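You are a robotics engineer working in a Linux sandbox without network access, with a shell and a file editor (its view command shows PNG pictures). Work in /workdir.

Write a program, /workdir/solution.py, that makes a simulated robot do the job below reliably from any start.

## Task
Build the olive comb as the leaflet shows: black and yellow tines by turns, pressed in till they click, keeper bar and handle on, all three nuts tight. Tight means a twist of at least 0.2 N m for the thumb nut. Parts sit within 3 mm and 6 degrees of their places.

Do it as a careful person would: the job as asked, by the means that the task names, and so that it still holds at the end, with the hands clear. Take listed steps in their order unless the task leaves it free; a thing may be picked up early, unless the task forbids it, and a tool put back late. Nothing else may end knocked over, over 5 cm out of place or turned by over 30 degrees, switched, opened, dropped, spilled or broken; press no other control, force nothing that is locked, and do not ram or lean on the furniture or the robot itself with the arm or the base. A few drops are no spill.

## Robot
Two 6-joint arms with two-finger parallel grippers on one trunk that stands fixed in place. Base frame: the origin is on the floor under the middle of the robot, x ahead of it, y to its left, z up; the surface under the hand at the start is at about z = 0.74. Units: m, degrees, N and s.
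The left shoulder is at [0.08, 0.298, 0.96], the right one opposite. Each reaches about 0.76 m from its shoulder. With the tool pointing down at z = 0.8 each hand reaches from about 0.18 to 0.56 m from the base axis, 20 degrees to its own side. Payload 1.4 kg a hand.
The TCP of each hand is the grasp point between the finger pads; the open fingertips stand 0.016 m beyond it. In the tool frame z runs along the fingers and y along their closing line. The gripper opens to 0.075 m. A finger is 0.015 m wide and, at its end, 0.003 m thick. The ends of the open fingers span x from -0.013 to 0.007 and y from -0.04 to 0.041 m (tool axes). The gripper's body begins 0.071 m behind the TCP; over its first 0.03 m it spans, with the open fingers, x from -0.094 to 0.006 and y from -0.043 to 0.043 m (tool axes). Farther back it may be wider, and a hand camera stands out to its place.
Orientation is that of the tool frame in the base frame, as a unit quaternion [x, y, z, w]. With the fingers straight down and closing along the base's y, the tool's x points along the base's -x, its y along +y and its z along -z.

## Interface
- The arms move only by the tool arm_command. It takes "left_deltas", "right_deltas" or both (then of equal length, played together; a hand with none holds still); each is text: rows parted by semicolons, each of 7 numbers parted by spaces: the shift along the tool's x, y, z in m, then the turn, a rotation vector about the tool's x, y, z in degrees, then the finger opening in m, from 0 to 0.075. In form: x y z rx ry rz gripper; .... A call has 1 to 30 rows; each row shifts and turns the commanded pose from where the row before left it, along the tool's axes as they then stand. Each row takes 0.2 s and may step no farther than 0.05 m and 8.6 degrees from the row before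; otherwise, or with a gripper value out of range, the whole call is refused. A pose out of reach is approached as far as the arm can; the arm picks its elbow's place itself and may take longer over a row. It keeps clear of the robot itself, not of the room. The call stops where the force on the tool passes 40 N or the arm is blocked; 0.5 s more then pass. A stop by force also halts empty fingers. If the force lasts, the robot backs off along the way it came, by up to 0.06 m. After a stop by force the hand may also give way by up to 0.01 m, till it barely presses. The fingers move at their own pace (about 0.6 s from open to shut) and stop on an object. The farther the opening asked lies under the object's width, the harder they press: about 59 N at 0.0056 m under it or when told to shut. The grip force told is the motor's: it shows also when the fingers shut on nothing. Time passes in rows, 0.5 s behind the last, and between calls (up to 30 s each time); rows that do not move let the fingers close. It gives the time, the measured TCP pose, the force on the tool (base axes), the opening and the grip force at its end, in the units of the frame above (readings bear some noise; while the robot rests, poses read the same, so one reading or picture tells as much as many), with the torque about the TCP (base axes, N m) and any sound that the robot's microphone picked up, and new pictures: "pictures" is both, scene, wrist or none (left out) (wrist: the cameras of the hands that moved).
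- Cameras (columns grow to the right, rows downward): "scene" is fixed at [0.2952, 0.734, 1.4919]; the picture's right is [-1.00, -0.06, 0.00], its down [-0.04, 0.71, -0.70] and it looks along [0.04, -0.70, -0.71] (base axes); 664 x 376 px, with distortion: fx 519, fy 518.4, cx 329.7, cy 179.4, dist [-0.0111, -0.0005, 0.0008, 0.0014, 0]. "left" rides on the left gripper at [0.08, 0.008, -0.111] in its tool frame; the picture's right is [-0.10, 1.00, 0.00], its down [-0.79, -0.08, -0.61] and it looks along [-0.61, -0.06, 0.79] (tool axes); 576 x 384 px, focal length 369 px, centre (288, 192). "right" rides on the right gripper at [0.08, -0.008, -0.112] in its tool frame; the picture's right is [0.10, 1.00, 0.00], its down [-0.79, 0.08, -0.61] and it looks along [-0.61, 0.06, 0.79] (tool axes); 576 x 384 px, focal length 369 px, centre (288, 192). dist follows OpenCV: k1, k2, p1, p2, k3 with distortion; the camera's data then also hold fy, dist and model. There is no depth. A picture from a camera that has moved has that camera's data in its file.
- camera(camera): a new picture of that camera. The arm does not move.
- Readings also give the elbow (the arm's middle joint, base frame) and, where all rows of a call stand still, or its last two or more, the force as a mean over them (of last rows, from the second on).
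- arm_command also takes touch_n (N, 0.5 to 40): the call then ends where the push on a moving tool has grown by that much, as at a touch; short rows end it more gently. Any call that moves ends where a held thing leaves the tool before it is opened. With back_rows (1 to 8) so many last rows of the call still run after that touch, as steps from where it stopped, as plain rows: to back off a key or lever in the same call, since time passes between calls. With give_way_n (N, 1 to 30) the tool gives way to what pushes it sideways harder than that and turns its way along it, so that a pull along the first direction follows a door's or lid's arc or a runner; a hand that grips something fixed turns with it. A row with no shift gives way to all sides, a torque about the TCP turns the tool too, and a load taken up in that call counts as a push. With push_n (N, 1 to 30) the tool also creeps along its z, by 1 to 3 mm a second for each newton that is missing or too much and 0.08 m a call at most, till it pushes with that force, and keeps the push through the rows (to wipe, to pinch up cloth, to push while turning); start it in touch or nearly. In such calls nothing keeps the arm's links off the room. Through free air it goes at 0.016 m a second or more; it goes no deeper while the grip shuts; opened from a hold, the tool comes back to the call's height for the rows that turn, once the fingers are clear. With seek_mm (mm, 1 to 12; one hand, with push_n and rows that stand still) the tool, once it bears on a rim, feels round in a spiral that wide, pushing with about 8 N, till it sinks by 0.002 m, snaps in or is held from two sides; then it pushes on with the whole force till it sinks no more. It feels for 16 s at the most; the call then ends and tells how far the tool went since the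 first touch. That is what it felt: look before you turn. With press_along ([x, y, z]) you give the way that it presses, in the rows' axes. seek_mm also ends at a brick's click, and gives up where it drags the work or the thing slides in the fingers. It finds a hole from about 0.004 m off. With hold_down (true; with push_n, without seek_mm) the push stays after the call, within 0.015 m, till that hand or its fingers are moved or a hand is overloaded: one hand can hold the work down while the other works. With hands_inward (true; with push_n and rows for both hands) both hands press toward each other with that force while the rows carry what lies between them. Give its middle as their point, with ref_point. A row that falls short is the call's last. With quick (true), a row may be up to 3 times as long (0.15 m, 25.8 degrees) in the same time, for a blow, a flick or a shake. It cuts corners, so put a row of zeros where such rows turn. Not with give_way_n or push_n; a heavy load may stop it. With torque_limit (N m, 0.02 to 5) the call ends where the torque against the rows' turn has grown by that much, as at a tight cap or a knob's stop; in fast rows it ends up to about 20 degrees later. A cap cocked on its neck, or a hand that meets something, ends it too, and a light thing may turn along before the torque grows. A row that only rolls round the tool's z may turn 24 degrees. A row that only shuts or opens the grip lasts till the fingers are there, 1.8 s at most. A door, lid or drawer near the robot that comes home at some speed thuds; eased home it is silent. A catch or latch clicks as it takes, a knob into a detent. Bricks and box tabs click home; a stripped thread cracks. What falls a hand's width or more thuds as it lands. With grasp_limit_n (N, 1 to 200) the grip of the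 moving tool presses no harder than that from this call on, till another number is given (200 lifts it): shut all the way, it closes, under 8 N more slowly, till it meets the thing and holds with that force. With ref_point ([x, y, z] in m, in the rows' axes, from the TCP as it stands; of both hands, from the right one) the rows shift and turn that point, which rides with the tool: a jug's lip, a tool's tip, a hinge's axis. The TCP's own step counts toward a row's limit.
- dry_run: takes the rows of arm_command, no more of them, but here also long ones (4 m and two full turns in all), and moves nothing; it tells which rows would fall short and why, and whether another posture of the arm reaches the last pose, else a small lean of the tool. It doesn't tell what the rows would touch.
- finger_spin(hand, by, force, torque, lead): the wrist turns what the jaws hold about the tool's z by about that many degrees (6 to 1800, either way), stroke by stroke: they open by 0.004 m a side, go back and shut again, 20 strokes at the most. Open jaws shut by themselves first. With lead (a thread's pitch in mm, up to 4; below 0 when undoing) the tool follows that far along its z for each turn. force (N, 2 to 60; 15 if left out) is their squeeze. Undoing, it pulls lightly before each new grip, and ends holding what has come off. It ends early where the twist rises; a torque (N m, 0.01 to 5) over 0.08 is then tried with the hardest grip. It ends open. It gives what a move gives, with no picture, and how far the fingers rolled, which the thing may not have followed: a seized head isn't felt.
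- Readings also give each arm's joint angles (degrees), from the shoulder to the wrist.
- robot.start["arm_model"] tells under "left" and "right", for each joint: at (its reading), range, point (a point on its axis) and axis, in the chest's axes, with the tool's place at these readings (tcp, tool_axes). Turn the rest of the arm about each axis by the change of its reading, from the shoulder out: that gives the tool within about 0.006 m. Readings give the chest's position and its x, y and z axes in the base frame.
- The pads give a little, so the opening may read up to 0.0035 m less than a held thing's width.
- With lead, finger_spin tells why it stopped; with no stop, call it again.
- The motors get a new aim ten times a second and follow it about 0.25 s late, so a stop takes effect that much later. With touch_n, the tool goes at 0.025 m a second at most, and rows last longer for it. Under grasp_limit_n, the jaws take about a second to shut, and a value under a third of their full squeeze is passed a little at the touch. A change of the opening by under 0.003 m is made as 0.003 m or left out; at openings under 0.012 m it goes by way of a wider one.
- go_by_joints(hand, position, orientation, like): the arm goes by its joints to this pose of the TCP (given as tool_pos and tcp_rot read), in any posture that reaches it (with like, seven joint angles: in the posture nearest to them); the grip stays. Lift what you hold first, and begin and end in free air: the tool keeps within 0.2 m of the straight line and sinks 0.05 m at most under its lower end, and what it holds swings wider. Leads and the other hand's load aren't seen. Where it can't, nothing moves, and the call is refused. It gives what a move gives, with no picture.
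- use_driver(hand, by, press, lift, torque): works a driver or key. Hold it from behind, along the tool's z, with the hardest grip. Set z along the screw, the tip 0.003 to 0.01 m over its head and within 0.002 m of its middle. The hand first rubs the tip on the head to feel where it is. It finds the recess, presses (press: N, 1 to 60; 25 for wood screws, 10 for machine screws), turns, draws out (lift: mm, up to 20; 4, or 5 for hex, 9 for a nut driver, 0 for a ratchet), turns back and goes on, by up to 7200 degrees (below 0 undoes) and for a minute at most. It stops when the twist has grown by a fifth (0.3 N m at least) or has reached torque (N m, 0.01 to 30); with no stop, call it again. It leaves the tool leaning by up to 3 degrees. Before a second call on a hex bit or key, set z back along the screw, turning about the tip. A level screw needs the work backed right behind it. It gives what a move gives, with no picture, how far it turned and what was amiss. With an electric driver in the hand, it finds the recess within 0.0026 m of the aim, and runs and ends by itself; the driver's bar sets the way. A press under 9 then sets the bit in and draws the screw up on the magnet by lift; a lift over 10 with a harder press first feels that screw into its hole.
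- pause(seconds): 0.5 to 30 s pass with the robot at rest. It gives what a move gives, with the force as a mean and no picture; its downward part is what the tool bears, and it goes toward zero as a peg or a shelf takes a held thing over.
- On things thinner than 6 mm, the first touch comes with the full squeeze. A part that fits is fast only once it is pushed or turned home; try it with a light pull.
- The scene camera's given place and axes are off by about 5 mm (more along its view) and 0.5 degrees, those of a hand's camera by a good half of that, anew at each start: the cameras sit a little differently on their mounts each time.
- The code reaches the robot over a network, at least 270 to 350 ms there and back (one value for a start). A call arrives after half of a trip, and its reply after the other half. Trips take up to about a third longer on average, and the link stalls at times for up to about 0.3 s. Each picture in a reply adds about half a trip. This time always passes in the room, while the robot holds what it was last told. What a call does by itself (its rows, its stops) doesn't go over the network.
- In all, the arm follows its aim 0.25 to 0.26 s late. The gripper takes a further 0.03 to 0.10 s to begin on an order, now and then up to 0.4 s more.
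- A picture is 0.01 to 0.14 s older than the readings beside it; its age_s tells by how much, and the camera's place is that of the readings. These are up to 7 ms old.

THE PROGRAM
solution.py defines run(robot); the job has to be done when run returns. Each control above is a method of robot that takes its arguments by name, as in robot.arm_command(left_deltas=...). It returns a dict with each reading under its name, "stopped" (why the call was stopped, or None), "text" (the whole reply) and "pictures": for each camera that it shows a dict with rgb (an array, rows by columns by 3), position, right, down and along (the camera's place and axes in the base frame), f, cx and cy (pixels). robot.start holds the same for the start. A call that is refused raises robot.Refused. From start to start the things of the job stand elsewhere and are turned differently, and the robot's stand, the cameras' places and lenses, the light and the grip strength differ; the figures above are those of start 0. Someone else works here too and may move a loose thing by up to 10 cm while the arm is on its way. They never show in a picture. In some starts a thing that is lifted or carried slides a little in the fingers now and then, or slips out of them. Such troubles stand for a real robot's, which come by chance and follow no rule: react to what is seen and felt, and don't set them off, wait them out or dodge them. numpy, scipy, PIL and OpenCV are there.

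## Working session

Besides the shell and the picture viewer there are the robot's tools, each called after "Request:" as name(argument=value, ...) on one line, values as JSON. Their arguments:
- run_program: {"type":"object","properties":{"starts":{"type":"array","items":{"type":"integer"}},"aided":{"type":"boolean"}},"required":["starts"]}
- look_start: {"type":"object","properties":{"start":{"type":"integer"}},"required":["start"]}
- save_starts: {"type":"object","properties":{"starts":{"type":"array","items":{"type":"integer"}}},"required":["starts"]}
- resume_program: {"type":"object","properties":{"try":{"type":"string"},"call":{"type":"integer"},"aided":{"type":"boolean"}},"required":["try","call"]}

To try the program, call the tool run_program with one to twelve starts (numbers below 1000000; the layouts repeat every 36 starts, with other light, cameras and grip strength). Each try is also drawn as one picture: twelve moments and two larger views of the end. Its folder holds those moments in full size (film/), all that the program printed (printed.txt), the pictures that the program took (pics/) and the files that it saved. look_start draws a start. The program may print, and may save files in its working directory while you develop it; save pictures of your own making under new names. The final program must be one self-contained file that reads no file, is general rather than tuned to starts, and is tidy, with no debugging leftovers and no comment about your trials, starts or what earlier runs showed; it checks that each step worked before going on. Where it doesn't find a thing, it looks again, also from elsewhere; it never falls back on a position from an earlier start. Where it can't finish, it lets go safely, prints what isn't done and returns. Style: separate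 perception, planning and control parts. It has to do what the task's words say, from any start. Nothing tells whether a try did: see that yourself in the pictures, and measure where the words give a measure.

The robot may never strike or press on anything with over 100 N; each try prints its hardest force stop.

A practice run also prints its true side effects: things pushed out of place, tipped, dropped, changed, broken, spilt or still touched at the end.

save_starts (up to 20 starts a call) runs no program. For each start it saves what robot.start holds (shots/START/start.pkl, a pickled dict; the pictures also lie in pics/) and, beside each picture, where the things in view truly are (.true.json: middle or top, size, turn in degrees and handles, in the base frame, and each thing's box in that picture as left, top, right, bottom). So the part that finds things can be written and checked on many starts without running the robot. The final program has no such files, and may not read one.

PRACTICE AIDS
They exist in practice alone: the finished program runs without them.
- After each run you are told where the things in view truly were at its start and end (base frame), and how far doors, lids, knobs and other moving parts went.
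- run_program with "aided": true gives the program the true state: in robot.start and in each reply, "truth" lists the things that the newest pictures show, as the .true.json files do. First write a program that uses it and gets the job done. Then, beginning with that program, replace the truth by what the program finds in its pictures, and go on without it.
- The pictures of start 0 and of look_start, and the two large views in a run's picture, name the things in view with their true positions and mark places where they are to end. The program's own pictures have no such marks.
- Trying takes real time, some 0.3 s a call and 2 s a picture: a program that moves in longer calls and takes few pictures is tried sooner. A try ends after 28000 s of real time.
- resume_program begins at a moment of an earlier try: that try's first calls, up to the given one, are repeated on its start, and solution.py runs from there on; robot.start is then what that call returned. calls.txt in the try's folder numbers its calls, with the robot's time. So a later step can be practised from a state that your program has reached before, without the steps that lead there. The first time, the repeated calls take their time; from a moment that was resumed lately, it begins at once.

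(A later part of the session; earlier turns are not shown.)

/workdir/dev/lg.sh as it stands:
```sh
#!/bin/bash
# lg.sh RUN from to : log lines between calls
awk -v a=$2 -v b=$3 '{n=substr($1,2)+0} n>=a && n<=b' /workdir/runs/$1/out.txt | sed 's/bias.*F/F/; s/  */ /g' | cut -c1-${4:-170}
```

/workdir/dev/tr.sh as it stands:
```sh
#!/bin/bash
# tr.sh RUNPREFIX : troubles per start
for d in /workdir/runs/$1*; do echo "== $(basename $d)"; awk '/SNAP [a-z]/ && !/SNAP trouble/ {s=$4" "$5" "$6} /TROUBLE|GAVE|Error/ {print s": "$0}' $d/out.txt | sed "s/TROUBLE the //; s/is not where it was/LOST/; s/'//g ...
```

Request:
run_program(starts=[106,54,44,77,90,38], aided=true)

```text
start 106: the program ran to its end; ended at 461 s after 137 calls; force stops 0; side effects: none; picture: runs/023_start106/film.png
truly, at the start (base frame, m): comb head middle [0.592, 0.082, 0.767], turned 92.0 degrees; keeper bar middle [0.345, -0.212, 0.746], turned 102.0 degrees; comb handle middle [0.461, -0.092, 0.753], turned -12.0 degrees; long tine middle [0.474, 0.373, 0.794], turned -89.0 degrees; long tine middle [0.475, 0.337, 0.794], turned -89.0 degrees; long tine middle [0.476, 0.301, 0.794], turned -89.0 degrees; long tine middle [0.477, 0.265, 0.794], turned -89.0 degrees; long tine middle [0.478, 0.229, 0.794], turned -89.0 degrees; long tine middle [0.478, 0.193, 0.794], turned -89.0 degrees; short tine middle [0.427, 0.354, 0.783], turned -89.0 degrees; short tine middle [0.428, 0.318, 0.783], turned -89.0 degrees; short tine middle [0.428, 0.282, 0.783], turned -89.0 degrees; short tine middle [0.429, 0.246, 0.783], turned -89.0 degrees; short tine middle [0.43, 0.21, 0.783], turned -89.0 degrees; thumb nut middle [0.613, -0.125, 0.748], turned 58.0 degrees;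 thumb nut middle [0.77, -0.214, 0.748], turned 87.0 degrees
truly, at the end (base frame, m): comb head middle [0.592, 0.082, 0.767], turned 92.0 degrees; keeper bar middle [0.345, -0.212, 0.746], turned 102.0 degrees; comb handle middle [0.461, -0.092, 0.753], turned -12.0 degrees; long tine middle [0.474, 0.373, 0.794], turned -89.0 degrees; long tine middle [0.475, 0.337, 0.794], turned -89.0 degrees; long tine middle [0.476, 0.301, 0.794], turned -89.0 degrees; long tine middle [0.477, 0.265, 0.794], turned -89.0 degrees; long tine middle [0.478, 0.229, 0.794], turned -89.0 degrees; long tine middle [0.478, 0.193, 0.794], turned -89.0 degrees; short tine middle [0.427, 0.354, 0.783], turned -89.0 degrees; short tine middle [0.428, 0.318, 0.783], turned -89.0 degrees; short tine middle [0.428, 0.282, 0.783], turned -89.0 degrees; short tine middle [0.429, 0.246, 0.783], turned -89.0 degrees; short tine middle [0.43, 0.21, 0.783], turned -89.0 degrees; thumb nut middle [0.613, -0.125, 0.748], turned 58.0 degrees; thumb nut middle [0.77, -0.214, 0.748], turned 87.0 degrees
GAVE UP the nut 2 is not where it was

start 54: the program ran to its end; ended at 1885 s after 728 calls; force stops 0; side effects: none; picture: runs/023_start54/film.png
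truly, at the start (base frame, m): comb head middle [0.68, 0.13, 0.767], turned 95.0 degrees; keeper bar middle [0.423, -0.311, 0.746], turned 92.0 degrees; comb handle middle [0.605, -0.188, 0.753], turned 3.0 degrees; long tine middle [0.567, 0.23, 0.794], turned -124.0 degrees; long tine middle [0.547, 0.2, 0.794], turned -124.0 degrees; long tine middle [0.528, 0.17, 0.794], turned -124.0 degrees; long tine middle [0.508, 0.14, 0.794], turned -124.0 degrees; long tine middle [0.488, 0.11, 0.794], turned -124.0 degrees; long tine middle [0.468, 0.08, 0.794], turned -124.0 degrees; short tine middle [0.517, 0.241, 0.783], turned -124.0 degrees; short tine middle [0.498, 0.211, 0.783], turned -124.0 degrees; short tine middle [0.478, 0.181, 0.783], turned -124.0 degrees; short tine middle [0.458, 0.151, 0.783], turned -124.0 degrees; short tine middle [0.438, 0.121, 0.783], turned -124.0 degrees; thumb nut middle [0.532, -0.193, 0.748], turned -74.0 degrees; thumb nut middle [0.714, -0.31, 0.748], turned -15.0 degrees
truly, at the end (base frame, m): comb head middle [0.481, -0.304, 0.767], turned 101.0 degrees; keeper bar middle [0.448, -0.31, 0.774], turned -79.0 degrees; comb handle middle [0.574, -0.285, 0.753], turned 101.0 degrees; long tine middle [0.567, 0.23, 0.794], turned -124.0 degrees; long tine middle [0.547, 0.2, 0.794], turned -124.0 degrees; long tine middle [0.528, 0.17, 0.794], turned -124.0 degrees; long tine middle [0.508, 0.14, 0.794], turned -124.0 degrees; long tine middle [0.488, 0.11, 0.794], turned -124.0 degrees; long tine middle [0.468, 0.08, 0.794], turned -124.0 degrees; short tine middle [0.517, 0.241, 0.783], turned -124.0 degrees; short tine middle [0.498, 0.211, 0.783], turned -124.0 degrees; short tine middle [0.478, 0.181, 0.783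], turned -124.0 degrees; short tine middle [0.458, 0.151, 0.783], turned -124.0 degrees; short tine middle [0.438, 0.121, 0.783], turned -124.0 degrees; thumb nut middle [0.42, -0.17, 0.789], turned -131.0 degrees; thumb nut middle [0.475, -0.451, 0.789], turned -65.0 degrees
done

start 44: the program ran to its end; ended at 1364 s after 509 calls; force stops 0; side effects: none; picture: runs/023_start44/film.png
truly, at the start (base frame, m): comb head middle [0.625, 0.048, 0.767], turned -89.0 degrees; keeper bar middle [0.425, -0.12, 0.746], turned -86.0 degrees; comb handle middle [0.499, -0.199, 0.753], turned 10.0 degrees; long tine middle [0.457, 0.351, 0.794], turned -79.0 degrees; long tine middle [0.464, 0.315, 0.794], turned -79.0 degrees; long tine middle [0.47, 0.28, 0.794], turned -79.0 degrees; long tine middle [0.477, 0.244, 0.794], turned -79.0 degrees; long tine middle [0.483, 0.209, 0.794], turned -79.0 degrees; long tine middle [0.49, 0.174, 0.794], turned -79.0 degrees; short tine middle [0.413, 0.324, 0.783], turned -79.0 degrees; short tine middle [0.42, 0.289, 0.783], turned -79.0 degrees; short tine middle [0.426, 0.253, 0.783], turned -79.0 degrees; short tine middle [0.433, 0.218, 0.783], turned -79.0 degrees; short tine middle [0.439, 0.183, 0.783], turned -79.0 degrees; thumb nut middle [0.702, -0.263, 0.748], turned 51.0 degrees; thumb nut middle [0.593, -0.358, 0.748], turned -52.0 degrees
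truly, at the end (base frame, m): comb head middle [0.453, -0.072, 0.767], turned -63.0 degrees; keeper bar middle [0.483, -0.056, 0.774], turned -63.0 degrees; comb handle middle [0.368, -0.117, 0.753], turned -63.0 degrees; long tine middle [0.457, 0.351, 0.794], turned -79.0 degrees; long tine middle [0.464, 0.315, 0.794], turned -79.0 degrees; long tine middle [0.47, 0.28, 0.794], turned -79.0 degrees; long tine middle [0.477, 0.244, 0.794], turned -79.0 degrees; long tine middle [0.483, 0.209, 0.794], turned -79.0 degrees; long tine middle [0.49, 0.174, 0.794], turned -79.0 degrees; short tine middle [0.413, 0.324, 0.783], turned -79.0 degrees; short tine middle [0.42, 0.289, 0.783], turned -79.0 degrees; short tine middle [0.426, 0.253, 0.783], turned -79.0 degrees; short tine middle [0.433, 0.218, 0.783], turned -79.0 degrees; short tine middle [0.439, 0.183, 0.783], turned -79.0 degrees; thumb nut middle [0.548, -0.184, 0.789], turned -11.0 degrees; thumb nut middle [0.419, 0.071, 0.789], turned -59.0 degrees
GAVE UP the nut 1 is not where it was

start 77: the program ran to its end; ended at 1056 s after 395 calls; force stops 0; side effects: none; picture: runs/023_start77/film.png
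truly, at the start (base frame, m): comb head middle [0.493, 0.245, 0.767], turned 94.0 degrees; keeper bar middle [0.323, -0.163, 0.746], turned -83.0 degrees; comb handle middle [0.46, -0.239, 0.753], turned -9.0 degrees; long tine middle [0.315, 0.3, 0.794], turned -88.0 degrees; long tine middle [0.316, 0.264, 0.794], turned -88.0 degrees; long tine middle [0.317, 0.228, 0.794], turned -88.0 degrees; long tine middle [0.319, 0.192, 0.794], turned -88.0 degrees; long tine middle [0.32, 0.156, 0.794], turned -88.0 degrees; long tine middle [0.322, 0.12, 0.794], turned -88.0 degrees; short tine middle [0.267, 0.28, 0.783], turned -88.0 degrees; short tine middle [0.269, 0.244, 0.783], turned -88.0 degrees; short tine middle [0.27, 0.208, 0.783], turned -88.0 degrees; short tine middle [0.272, 0.172, 0.783], turned -88.0 degrees; short tine middle [0.273, 0.136, 0.783], turned -88.0 degrees; thumb nut middle [0.546, -0.225, 0.748], turned -86.0 degrees; thumb nut middle [0.641, -0.281, 0.748], turned 53.0 degrees
truly, at the end (base frame, m): comb head middle [0.432, -0.075, 0.767], turned 83.0 degrees; keeper bar middle [0.399, -0.072, 0.774], turned -97.0 degrees; comb handle middle [0.526, -0.086, 0.753], turned 83.0 degrees; long tine middle [0.317, 0.228, 0.794], turned -88.0 degrees; long tine middle [0.319, 0.192, 0.794], turned -88.0 degrees; long tine middle [0.32, 0.156, 0.794], turned -88.0 degrees; long tine middle [0.322, 0.12, 0.794], turned -88.0 degrees; short tine middle [0.273, 0.136, 0.783], turned -88.0 degrees; thumb nut middle [0.415, 0.071, 0.789], turned -161.0 degrees; thumb nut middle [0.381, -0.213, 0.789], turned 23.0 degrees; thumb nut middle [0.294, -0.371, 0.748], turned -71.0 degrees; tine board middle [0.294, 0.209, 0.748], turned -88.0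 degrees
solution.py:2525: RuntimeWarning: invalid value encountered in arccos
  say('   ', f.__name__, side[0], (goal[:3, 3] / MM).round(), 'lean %d' % round(np.arccos(-goal[2, 2]) / DEG), 'miss', (self.miss(side, goal) / MM).round(1), 'bias', (self.lead[side].terms[:, 0] / DEG).round(1), self.lead[side].terms[:, 1].round(1), 'F', self.reply[side + '_contact_force'], 'gap %.1f' % (self.world.gap[side] / MM))
ap %.1f' % (self.world.gap[side] / MM))
                                                                            ~~~~~^^^^^^^^^^^^^^^^^^^^^^^^^^^^^^
ValueError: cannot convert float NaN to integer

start 90: the program ran to its end; ended at 1259 s after 466 calls; force stops 0; side effects: none; picture: runs/023_start90/film.png
truly, at the start (base frame, m): comb head middle [0.68, 0.13, 0.767], turned 95.0 degrees; keeper bar middle [0.423, -0.311, 0.746], turned 92.0 degrees; comb handle middle [0.605, -0.188, 0.753], turned 3.0 degrees; long tine middle [0.567, 0.23, 0.794], turned -124.0 degrees; long tine middle [0.547, 0.2, 0.794], turned -124.0 degrees; long tine middle [0.528, 0.17, 0.794], turned -124.0 degrees; long tine middle [0.508, 0.14, 0.794], turned -124.0 degrees; long tine middle [0.488, 0.11, 0.794], turned -124.0 degrees; long tine middle [0.468, 0.08, 0.794], turned -124.0 degrees; short tine middle [0.517, 0.241, 0.783], turned -124.0 degrees; short tine middle [0.498, 0.211, 0.783], turned -124.0 degrees; short tine middle [0.478, 0.181, 0.783], turned -124.0 degrees; short tine middle [0.458, 0.151, 0.783], turned -124.0 degrees; short tine middle [0.438, 0.121, 0.783], turned -124.0 degrees; thumb nut middle [0.532, -0.193, 0.748], turned -74.0 degrees; thumb nut middle [0.714, -0.31, 0.748], turned -15.0 degrees
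truly, at the end (base frame, m): comb head middle [0.489, -0.129, 0.767], turned 90.0 degrees; keeper bar middle [0.456, -0.128, 0.774], turned -90.0 degrees; comb handle middle [0.671, -0.216, 0.753], turned 3.0 degrees; long tine middle [0.567, 0.23, 0.794], turned -124.0 degrees; long tine middle [0.547, 0.2, 0.794], turned -124.0 degrees; long tine middle [0.528, 0.17, 0.794], turned -124.0 degrees; long tine middle [0.508, 0.14, 0.794], turned -124.0 degrees; long tine middle [0.488, 0.11, 0.794], turned -124.0 degrees; long tine middle [0.468, 0.08, 0.794], turned -124.0 degrees; short tine middle [0.517, 0.241, 0.783], turned -124.0 degrees; short tine middle [0.498, 0.211, 0.783], turned -124.0 degrees; short tine middle [0.478, 0.181, 0.783], turned -124.0 degrees; short tine middle [0.458, 0.151, 0.783], turned -124.0 degrees; short tine middle [0.438, 0.121, 0.783], turned -124.0 degrees; thumb nut middle [0.454, 0.014, 0.789], turned -139.0 degrees; thumb nut middle [0.497, -0.425, 0.748], turned -152.0 degrees
GAVE UP the handle cannot be brought to its place

start 38: the program ran to its end; ended at 1602 s after 598 calls; force stops 0; side effects: none; picture: runs/023_start38/film.png
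truly, at the start (base frame, m): comb head middle [0.483, -0.196, 0.767], turned -165.0 degrees; keeper bar middle [0.329, -0.482, 0.746], turned -82.0 degrees; comb handle middle [0.478, -0.445, 0.753], turned 27.0 degrees; long tine middle [0.576, 0.188, 0.794], turned -103.0 degrees; long tine middle [0.568, 0.153, 0.794], turned -103.0 degrees; long tine middle [0.56, 0.118, 0.794], turned -103.0 degrees; long tine middle [0.552, 0.082, 0.794], turned -103.0 degrees; long tine middle [0.544, 0.047, 0.794], turned -103.0 degrees; long tine middle [0.536, 0.012, 0.794], turned -103.0 degrees; short tine middle [0.525, 0.181, 0.783], turned -103.0 degrees; short tine middle [0.517, 0.146, 0.783], turned -103.0 degrees; short tine middle [0.509, 0.111, 0.783], turned -103.0 degrees; short tine middle [0.501, 0.076, 0.783], turned -103.0 degrees; short tine middle [0.493, 0.041, 0.783], turned -103.0 degrees; thumb nut middle [0.624, -0.399, 0.748], turned 77.0 degrees; tine board middle [0.532, 0.105, 0.748], turned -103.0 degrees
truly, at the end (base frame, m): comb head middle [0.458, -0.141, 0.767], turned 115.0 degrees; keeper bar middle [0.428, -0.155, 0.774], turned -65.0 degrees; comb handle middle [0.545, -0.103, 0.753], turned 113.0 degrees; long tine middle [0.576, 0.188, 0.794], turned -103.0 degrees; long tine middle [0.568, 0.153, 0.794], turned -103.0 degrees; long tine middle [0.56, 0.118, 0.794], turned -103.0 degrees; long tine middle [0.552, 0.082, 0.794], turned -103.0 degrees; long tine middle [0.544, 0.047, 0.794], turned -103.0 degrees; long tine middle [0.536, 0.012, 0.794], turned -103.0 degrees; short tine middle [0.525, 0.181, 0.783], turned -103.0 degrees; short tine middle [0.517, 0.146, 0.783], turned -103.0 degrees; short tine middle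 [0.509, 0.111, 0.783], turned -103.0 degrees; short tine middle [0.501, 0.076, 0.783], turned -103.0 degrees; short tine middle [0.493, 0.041, 0.783], turned -103.0 degrees; thumb nut middle [0.367, -0.025, 0.789], turned 1.0 degrees; thumb nut middle [0.487, -0.285, 0.789], turned 108.0 degrees
done
```

```bash
cd /workdir && export OMP_NUM_THREADS=1; sed -i "s/round(np.arccos(-goal\[2, 2\]) \/ DEG)/round(np.arccos(min(1, -goal[2, 2])) \/ DEG)/" dev/rec.py; sh dev/tr.sh 023 | cut -c1-150; python dev/tight.py 023; for d in runs/023*; do grep stretch $d/out.txt | tail -1; done; sh dev/lg.sh 023_start106 41 58
```

```text
== 023_start106
bar  : [47 126] nut 2 LOST [arrange, move, take, reach_for, glance]
bar  : [55 154] nut 2 LOST [arrange, move, take, reach_for, glance]
bar  : [63 182] nut 2 LOST [arrange, move, take, reach_for, glance]
bar  : [71 212] nut 2 LOST [arrange, move, take, reach_for, glance]
bar  : [79 241] nut 2 LOST [arrange, move, take, reach_for, glance]
bar  : [87 272] nut 2 LOST [arrange, move, take, reach_for, glance]
bar  : [95 302] nut 2 LOST [arrange, move, take, reach_for, glance]
bar  : [103 332] nut 2 LOST [arrange, move, take, reach_for, glance]
bar  : [111 363] nut 2 LOST [arrange, move, take, reach_for, glance]
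bar  : [119 392] nut 2 LOST [arrange, move, take, reach_for, glance]
bar  : [127 422] nut 2 LOST [arrange, move, take, reach_for, glance]
bar  : [135 453] nut 2 LOST [arrange, move, take, reach_for, glance]
bar  : [135 453] GAVE UP the nut 2 LOST
== 023_start38
nut 3 : [549 1439] head LOST [tighten, wring, aim, reach_for, make_sure, glance]
nut 3 : [570 1507] head LOST [tighten, wring, aim, reach_for, make_sure, glance]
== 023_start44
nut 1 : [442 1141] nut 1 LOST [fit, take, reach_for, glance]
nut 1 : [448 1159] nut 1 LOST [fit, take, reach_for, glance]
nut 1 : [454 1179] nut 1 LOST [fit, take, reach_for, glance]
nut 1 : [460 1199] nut 1 LOST [fit, take, reach_for, glance]
nut 1 : [466 1218] nut 1 LOST [fit, take, reach_for, glance]
nut 1 : [472 1238] nut 1 LOST [fit, take, reach_for, glance]
nut 1 : [478 1257] nut 1 LOST [fit, take, reach_for, glance]
nut 1 : [484 1278] nut 1 LOST [fit, take, reach_for, glance]
nut 1 : [490 1299] nut 1 LOST [fit, take, reach_for, glance]
nut 1 : [496 1318] nut 1 LOST [fit, take, reach_for, glance]
nut 1 : [502 1337] nut 1 LOST [fit, take, reach_for, glance]
nut 1 : [508 1356] nut 1 LOST [fit, take, reach_for, glance]
nut 1 : [508 1356] GAVE UP the nut 1 LOST
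== 023_start54
nut 2 : [336 817] head LOST [tighten, wring, aim, reach_for, make_sure, glance]
nut 1 : [563 1420] nut 1 cannot be turned where it is [tighten, run_down, aim]
nut 1 : [687 1769] head LOST [tighten, wring, aim, reach_for, make_sure, glance]
== 023_start77
nut 3 : ValueError: cannot convert float NaN to integer
== 023_start90
bar  : [55 133] handle LOST [arrange, bring_within_reach, slide, reach_for, make_sure, glance]
nut 2 : [267 695] head LOST [tighten, run_down, stroke, grip]
handle  : [465 1225] handle cannot be brought to its place [arrange, plan_arrangement, plan_arrangement]
handle  : [465 1225] handle cannot be brought to its place [arrange, plan_arrangement, plan_arrangement]
handle  : [465 1225] handle cannot be brought to its place [arrange, plan_arrangement, plan_arrangement]
handle  : [465 1225] handle cannot be brought to its place [arrange, plan_arrangement, plan_arrangement]
handle  : [465 1225] handle cannot be brought to its place [arrange, plan_arrangement, plan_arrangement]
handle  : [465 1225] handle cannot be brought to its place [arrange, plan_arrangement, plan_arrangement]
handle  : [465 1225] handle cannot be brought to its place [arrange, plan_arrangement, plan_arrangement]
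handle  : [465 1225] handle cannot be brought to its place [arrange, plan_arrangement, plan_arrangement]
handle  : [465 1225] handle cannot be brought to its place [arrange, plan_arrangement, plan_arrangement]
handle  : [465 1225] handle cannot be brought to its place [arrange, plan_arrangement, plan_arrangement]
handle  : [465 1225] handle cannot be brought to its place [arrange, plan_arrangement, plan_arrangement]
handle  : [465 1225] handle cannot be brought to its place [arrange, plan_arrangement, plan_arrangement]
handle  : [465 1225] GAVE UP the handle cannot be brought to its place
38 nut 2 [0, 0, 0, 246, 132, 19, 267, 7, 326, 326, 326, 287, 258] 0.795 0.789 .26 .36 .39
38 nut 1 [0, 0, 0, 243, 125, 8, 253, 359, 336, 326, 326] 0.795 0.789 .47 .50 .51
44 nut 3 [0, 0, 0, 245, 133, 19, 265, 7, 339, 332, 330] 0.795 0.789 .43 .58 .59
44 nut 2 [0, 0, 0, 244, 127, 13, 259, 357, 328, 327, 325] 0.795 0.789 .51 .57 .58
54 nut 2 [0, 0, 0, 245, 133, 21, 268, 8, 326, 326, 326, 326, 326, 288, 261] 0.795 0.789 .34 .38 .52
54 nut 3 [0, 0, 0, 244, 129, 13, 257, 359, 332, 331, 330] 0.795 0.789 .54 .58 .52
77 nut 1 [0, 0, 0, 247, 133, 17, 262, 8, 325, 287, 261] 0.795 0.789 .24 .38 .46
77 nut 2 [0, 0, 0, 244, 129, 13, 259, 356, 325, 324, 322] 0.795 0.789 .64 .65 .48
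90 nut 2 [0, 0, 0, 247, 129, 14, 258, 20, 20, 20, 20, 6, 329, 306, 294] 0.795 0.789 .64 .90 .59
90 nut 3 [0, 0, 0, 245, 131, 16, 260, 359, 326, 294, 292] 0.795 0.789 .66 .09 .12
[135 453]   stretch [ 0.    0.   -0.   -0.03  0.   -0.01] [-0.07  0.05  0.08  0.09 -0.17  0.01]
[570 1507]   stretch [-0.11  0.06  0.08  0.05  0.32  0.1 ] [-0.08  0.1   0.05 -0.29  0.19  0.06]
[508 1356]   stretch [ 0.16 -0.02 -0.02 -0.03  0.05 -0.07] [-0.02  0.03  0.03 -0.02 -0.12 -0.02]
[687 1769]   stretch [ 0.11  0.1   0.03 -0.19  0.   -0.06] [-0.79  0.4   0.13 -0.74 -0.12  0.04]
[394 1049]   stretch [ 0.02  0.02  0.02  0.03 -0.03  0.  ] [-0.02 -0.03  0.03  0.17 -0.01 -0.03]
[465 1225]   stretch [-0.06  0.13  0.09 -0.08 -0.18 -0.03] [-0.62  0.12  0.03 -0.24 -0.13  0.11]
[41 103] track right head True 362/441 367/445 [1.3 1.1 0. ] [ 0. -0. 0.] arm [-1.4 0.6 -0.2]
[41 103] SNAP surveyed
[41 103] stretch [ 0.01 0. -0. -0.04 0.01 -0.01] [ 0.06 -0.01 -0.02 -0.01 -0. 0.02]
[41 103] SNAP bar
[41 103] stretch [ 0.01 0. -0. -0.04 0.01 -0.01] [ 0.06 -0.01 -0.02 -0.01 -0. 0.02]
[41 103] PLAN (5 ((nut 2 (0.466 -0.281 0)) (head (0.351 0.079 100)))) cpu 8.92
[41 103] > move nut 2 (0.466 -0.281 0)
[41 103] > review right [ 0.47 -0.28 0.74]
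[42 117] travel r [ 428. -286. 936.] lean 0 miss [-0.8 1.7 -1.4] F [3.2, 1.5, 1.3] gap 75.1
[43 117] track right bar None 0/0 0/0 [ 0. 0. -0.] [0. 0. 0.] arm [0. 0. 0.]
[43 117] track right handle True 59/65 [-0.1 -1.1 -0. ] [-0. -0. -0.4] arm [-0. 0.8 0.9]
[43 117] track right nut 1 True 26/26 [-1.2 0.6 -0. ] [-0. 0. -0.] arm [-0.1 0.1 0.1]
[43 117] track right nut 2 None 8/8 [0. 0. 0.] [-0. 0. -0.] arm [0. 0. 0.]
[43 117] track right nut 3 None 0/0 0/0 [0. 0. 0.] [ 0. 0. -0.] arm [0. 0. 0.]
[43 117] > take nut 2 (1 7 0)
[44 123] travel r [ 696. -218. 802.] lean 53 miss [ 0.8 -3.7 0.5] F [3.0, 1.0, 0.8] gap 75.1
[45 123] track right nut 2 True 41/41 [ 0.7 -0.2 -0. ] [0. 0. 0.] arm [-0.4 0.2 -0.3]
[46 126] travel r [ 753. -218. 791.] lean 53 miss [-1.6 0.6 -2.9] F [-10.7, -1.4, 3.0] gap 42.8
[47 126] track right nut 2 False 0/55 0/55 [0. 0. 0.] [ 0. -0. 0.] arm [0. 0. 0.]
[47 126] TROUBLE the nut 2 is not where it was ['arrange', 'move', 'take', 'reach_for', 'glance']
[47 126] SNAP trouble47
[47 126] stretch [-0. 0. -0. -0.03 0. -0.01] [ 0.03 -0. 0.01 0.05 -0.02 -0.01]
[47 126] > find_again nut 2
[48 131] travel r [ 594. -242. 893.] lean 36 miss [ 1.7 -1.4 0.6] F [3.6, 1.1, 0.9] gap 42.8
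[49 131] recognise right nut 2 True 26/26 26/26 [ 0.4 -0.8 0. ] [0. 0. 0.] arm [-0. 0. -0.]
[49 131] PLAN (5 ((nut 2 (0.516 -0.381 0)) (head (0.351 0.079 100)))) cpu 8.74
[49 131] > move nut 2 (0.516 -0.381 0)
[49 131] > review right [ 0.52 -0.38 0.74]
[50 143] travel r [ 478. -377. 936.] lean 0 miss [-0.9 1.7 0.1] F [-4.1, 1.0, -2.4] gap 42.8
[51 143] track right bar None 0/0 0/0 [0. 0. 0.] [ 0. -0. -0.] arm [0. 0. 0.]
[51 143] track right handle None 0/0 0/0 [-0. -0. 0.] [-0. -0. 0.] arm [0. 0. 0.]
[51 143] track right nut 1 True 1/21 23/23 [5.8 8.7 0. ] [-0. 0. 0.] arm [-0.2 -0.4 -0.2]
[51 143] track right nut 2 None 0/0 0/0 [0. 0. 0.] [-0. 0. -0.] arm [0. 0. 0.]
[51 143] track right nut 3 True 6/19 17/17 [1.2 6.8 0. ] [ 0. 0. -0.] arm [-0. -0.4 -0.2]
[51 143] > take nut 2 (1 7 1)
[52 150] travel r [ 699. -236. 802.] lean 53 miss [ 2.3 -1.2 1.5] F [-1.0, -0.5, 1.4] gap 42.8
[53 150] track right nut 2 True 39/41 [ 0.2 -0. -0. ] [-0. 0. -0.] arm [ 0.1 -0.2 0.5]
[54 154] travel r [ 754. -222. 791.] lean 53 miss [0.2 3.8 1.8] F [-2.4, -0.7, 0.2] gap 42.8
[55 154] track right nut 2 False 2/56 4/56 [0. 0. 0.] [-0. -0. -0.] arm [0. 0. 0.]
[55 154] TROUBLE the nut 2 is not where it was ['arrange', 'move', 'take', 'reach_for', 'glance']
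[55 154] SNAP trouble55
[55 154] stretch [-0. 0. -0. -0.03 0. -0.01] [-0.05 0.02 0.04 0.06 -0.1 0. ]
[55 154] > find_again nut 2
[56 159] travel r [ 594. -243. 893.] lean 36 miss [-0.7 -1.4 -2.6] F [6.2, -0.2, 0.8] gap 42.8
[57 159] recognise right nut 2 True 26/26 26/26 [0. 0.5 0. ] [ 0. -0. 0.] arm [ 0. -0. -0.1]
[57 159] PLAN (5 ((nut 2 (0.516 -0.381 0)) (head (0.351 0.079 100)))) cpu 9.93
[57 159] > move nut 2 (0.516 -0.381 0)
[57 159] > review right [ 0.52 -0.38 0.74]
[58 172] travel r [ 478. -377. 936.] lean 0 miss [ 1.2 -0. 0.3] F [-10.7, 3.2, -4.3] gap 42.8
```

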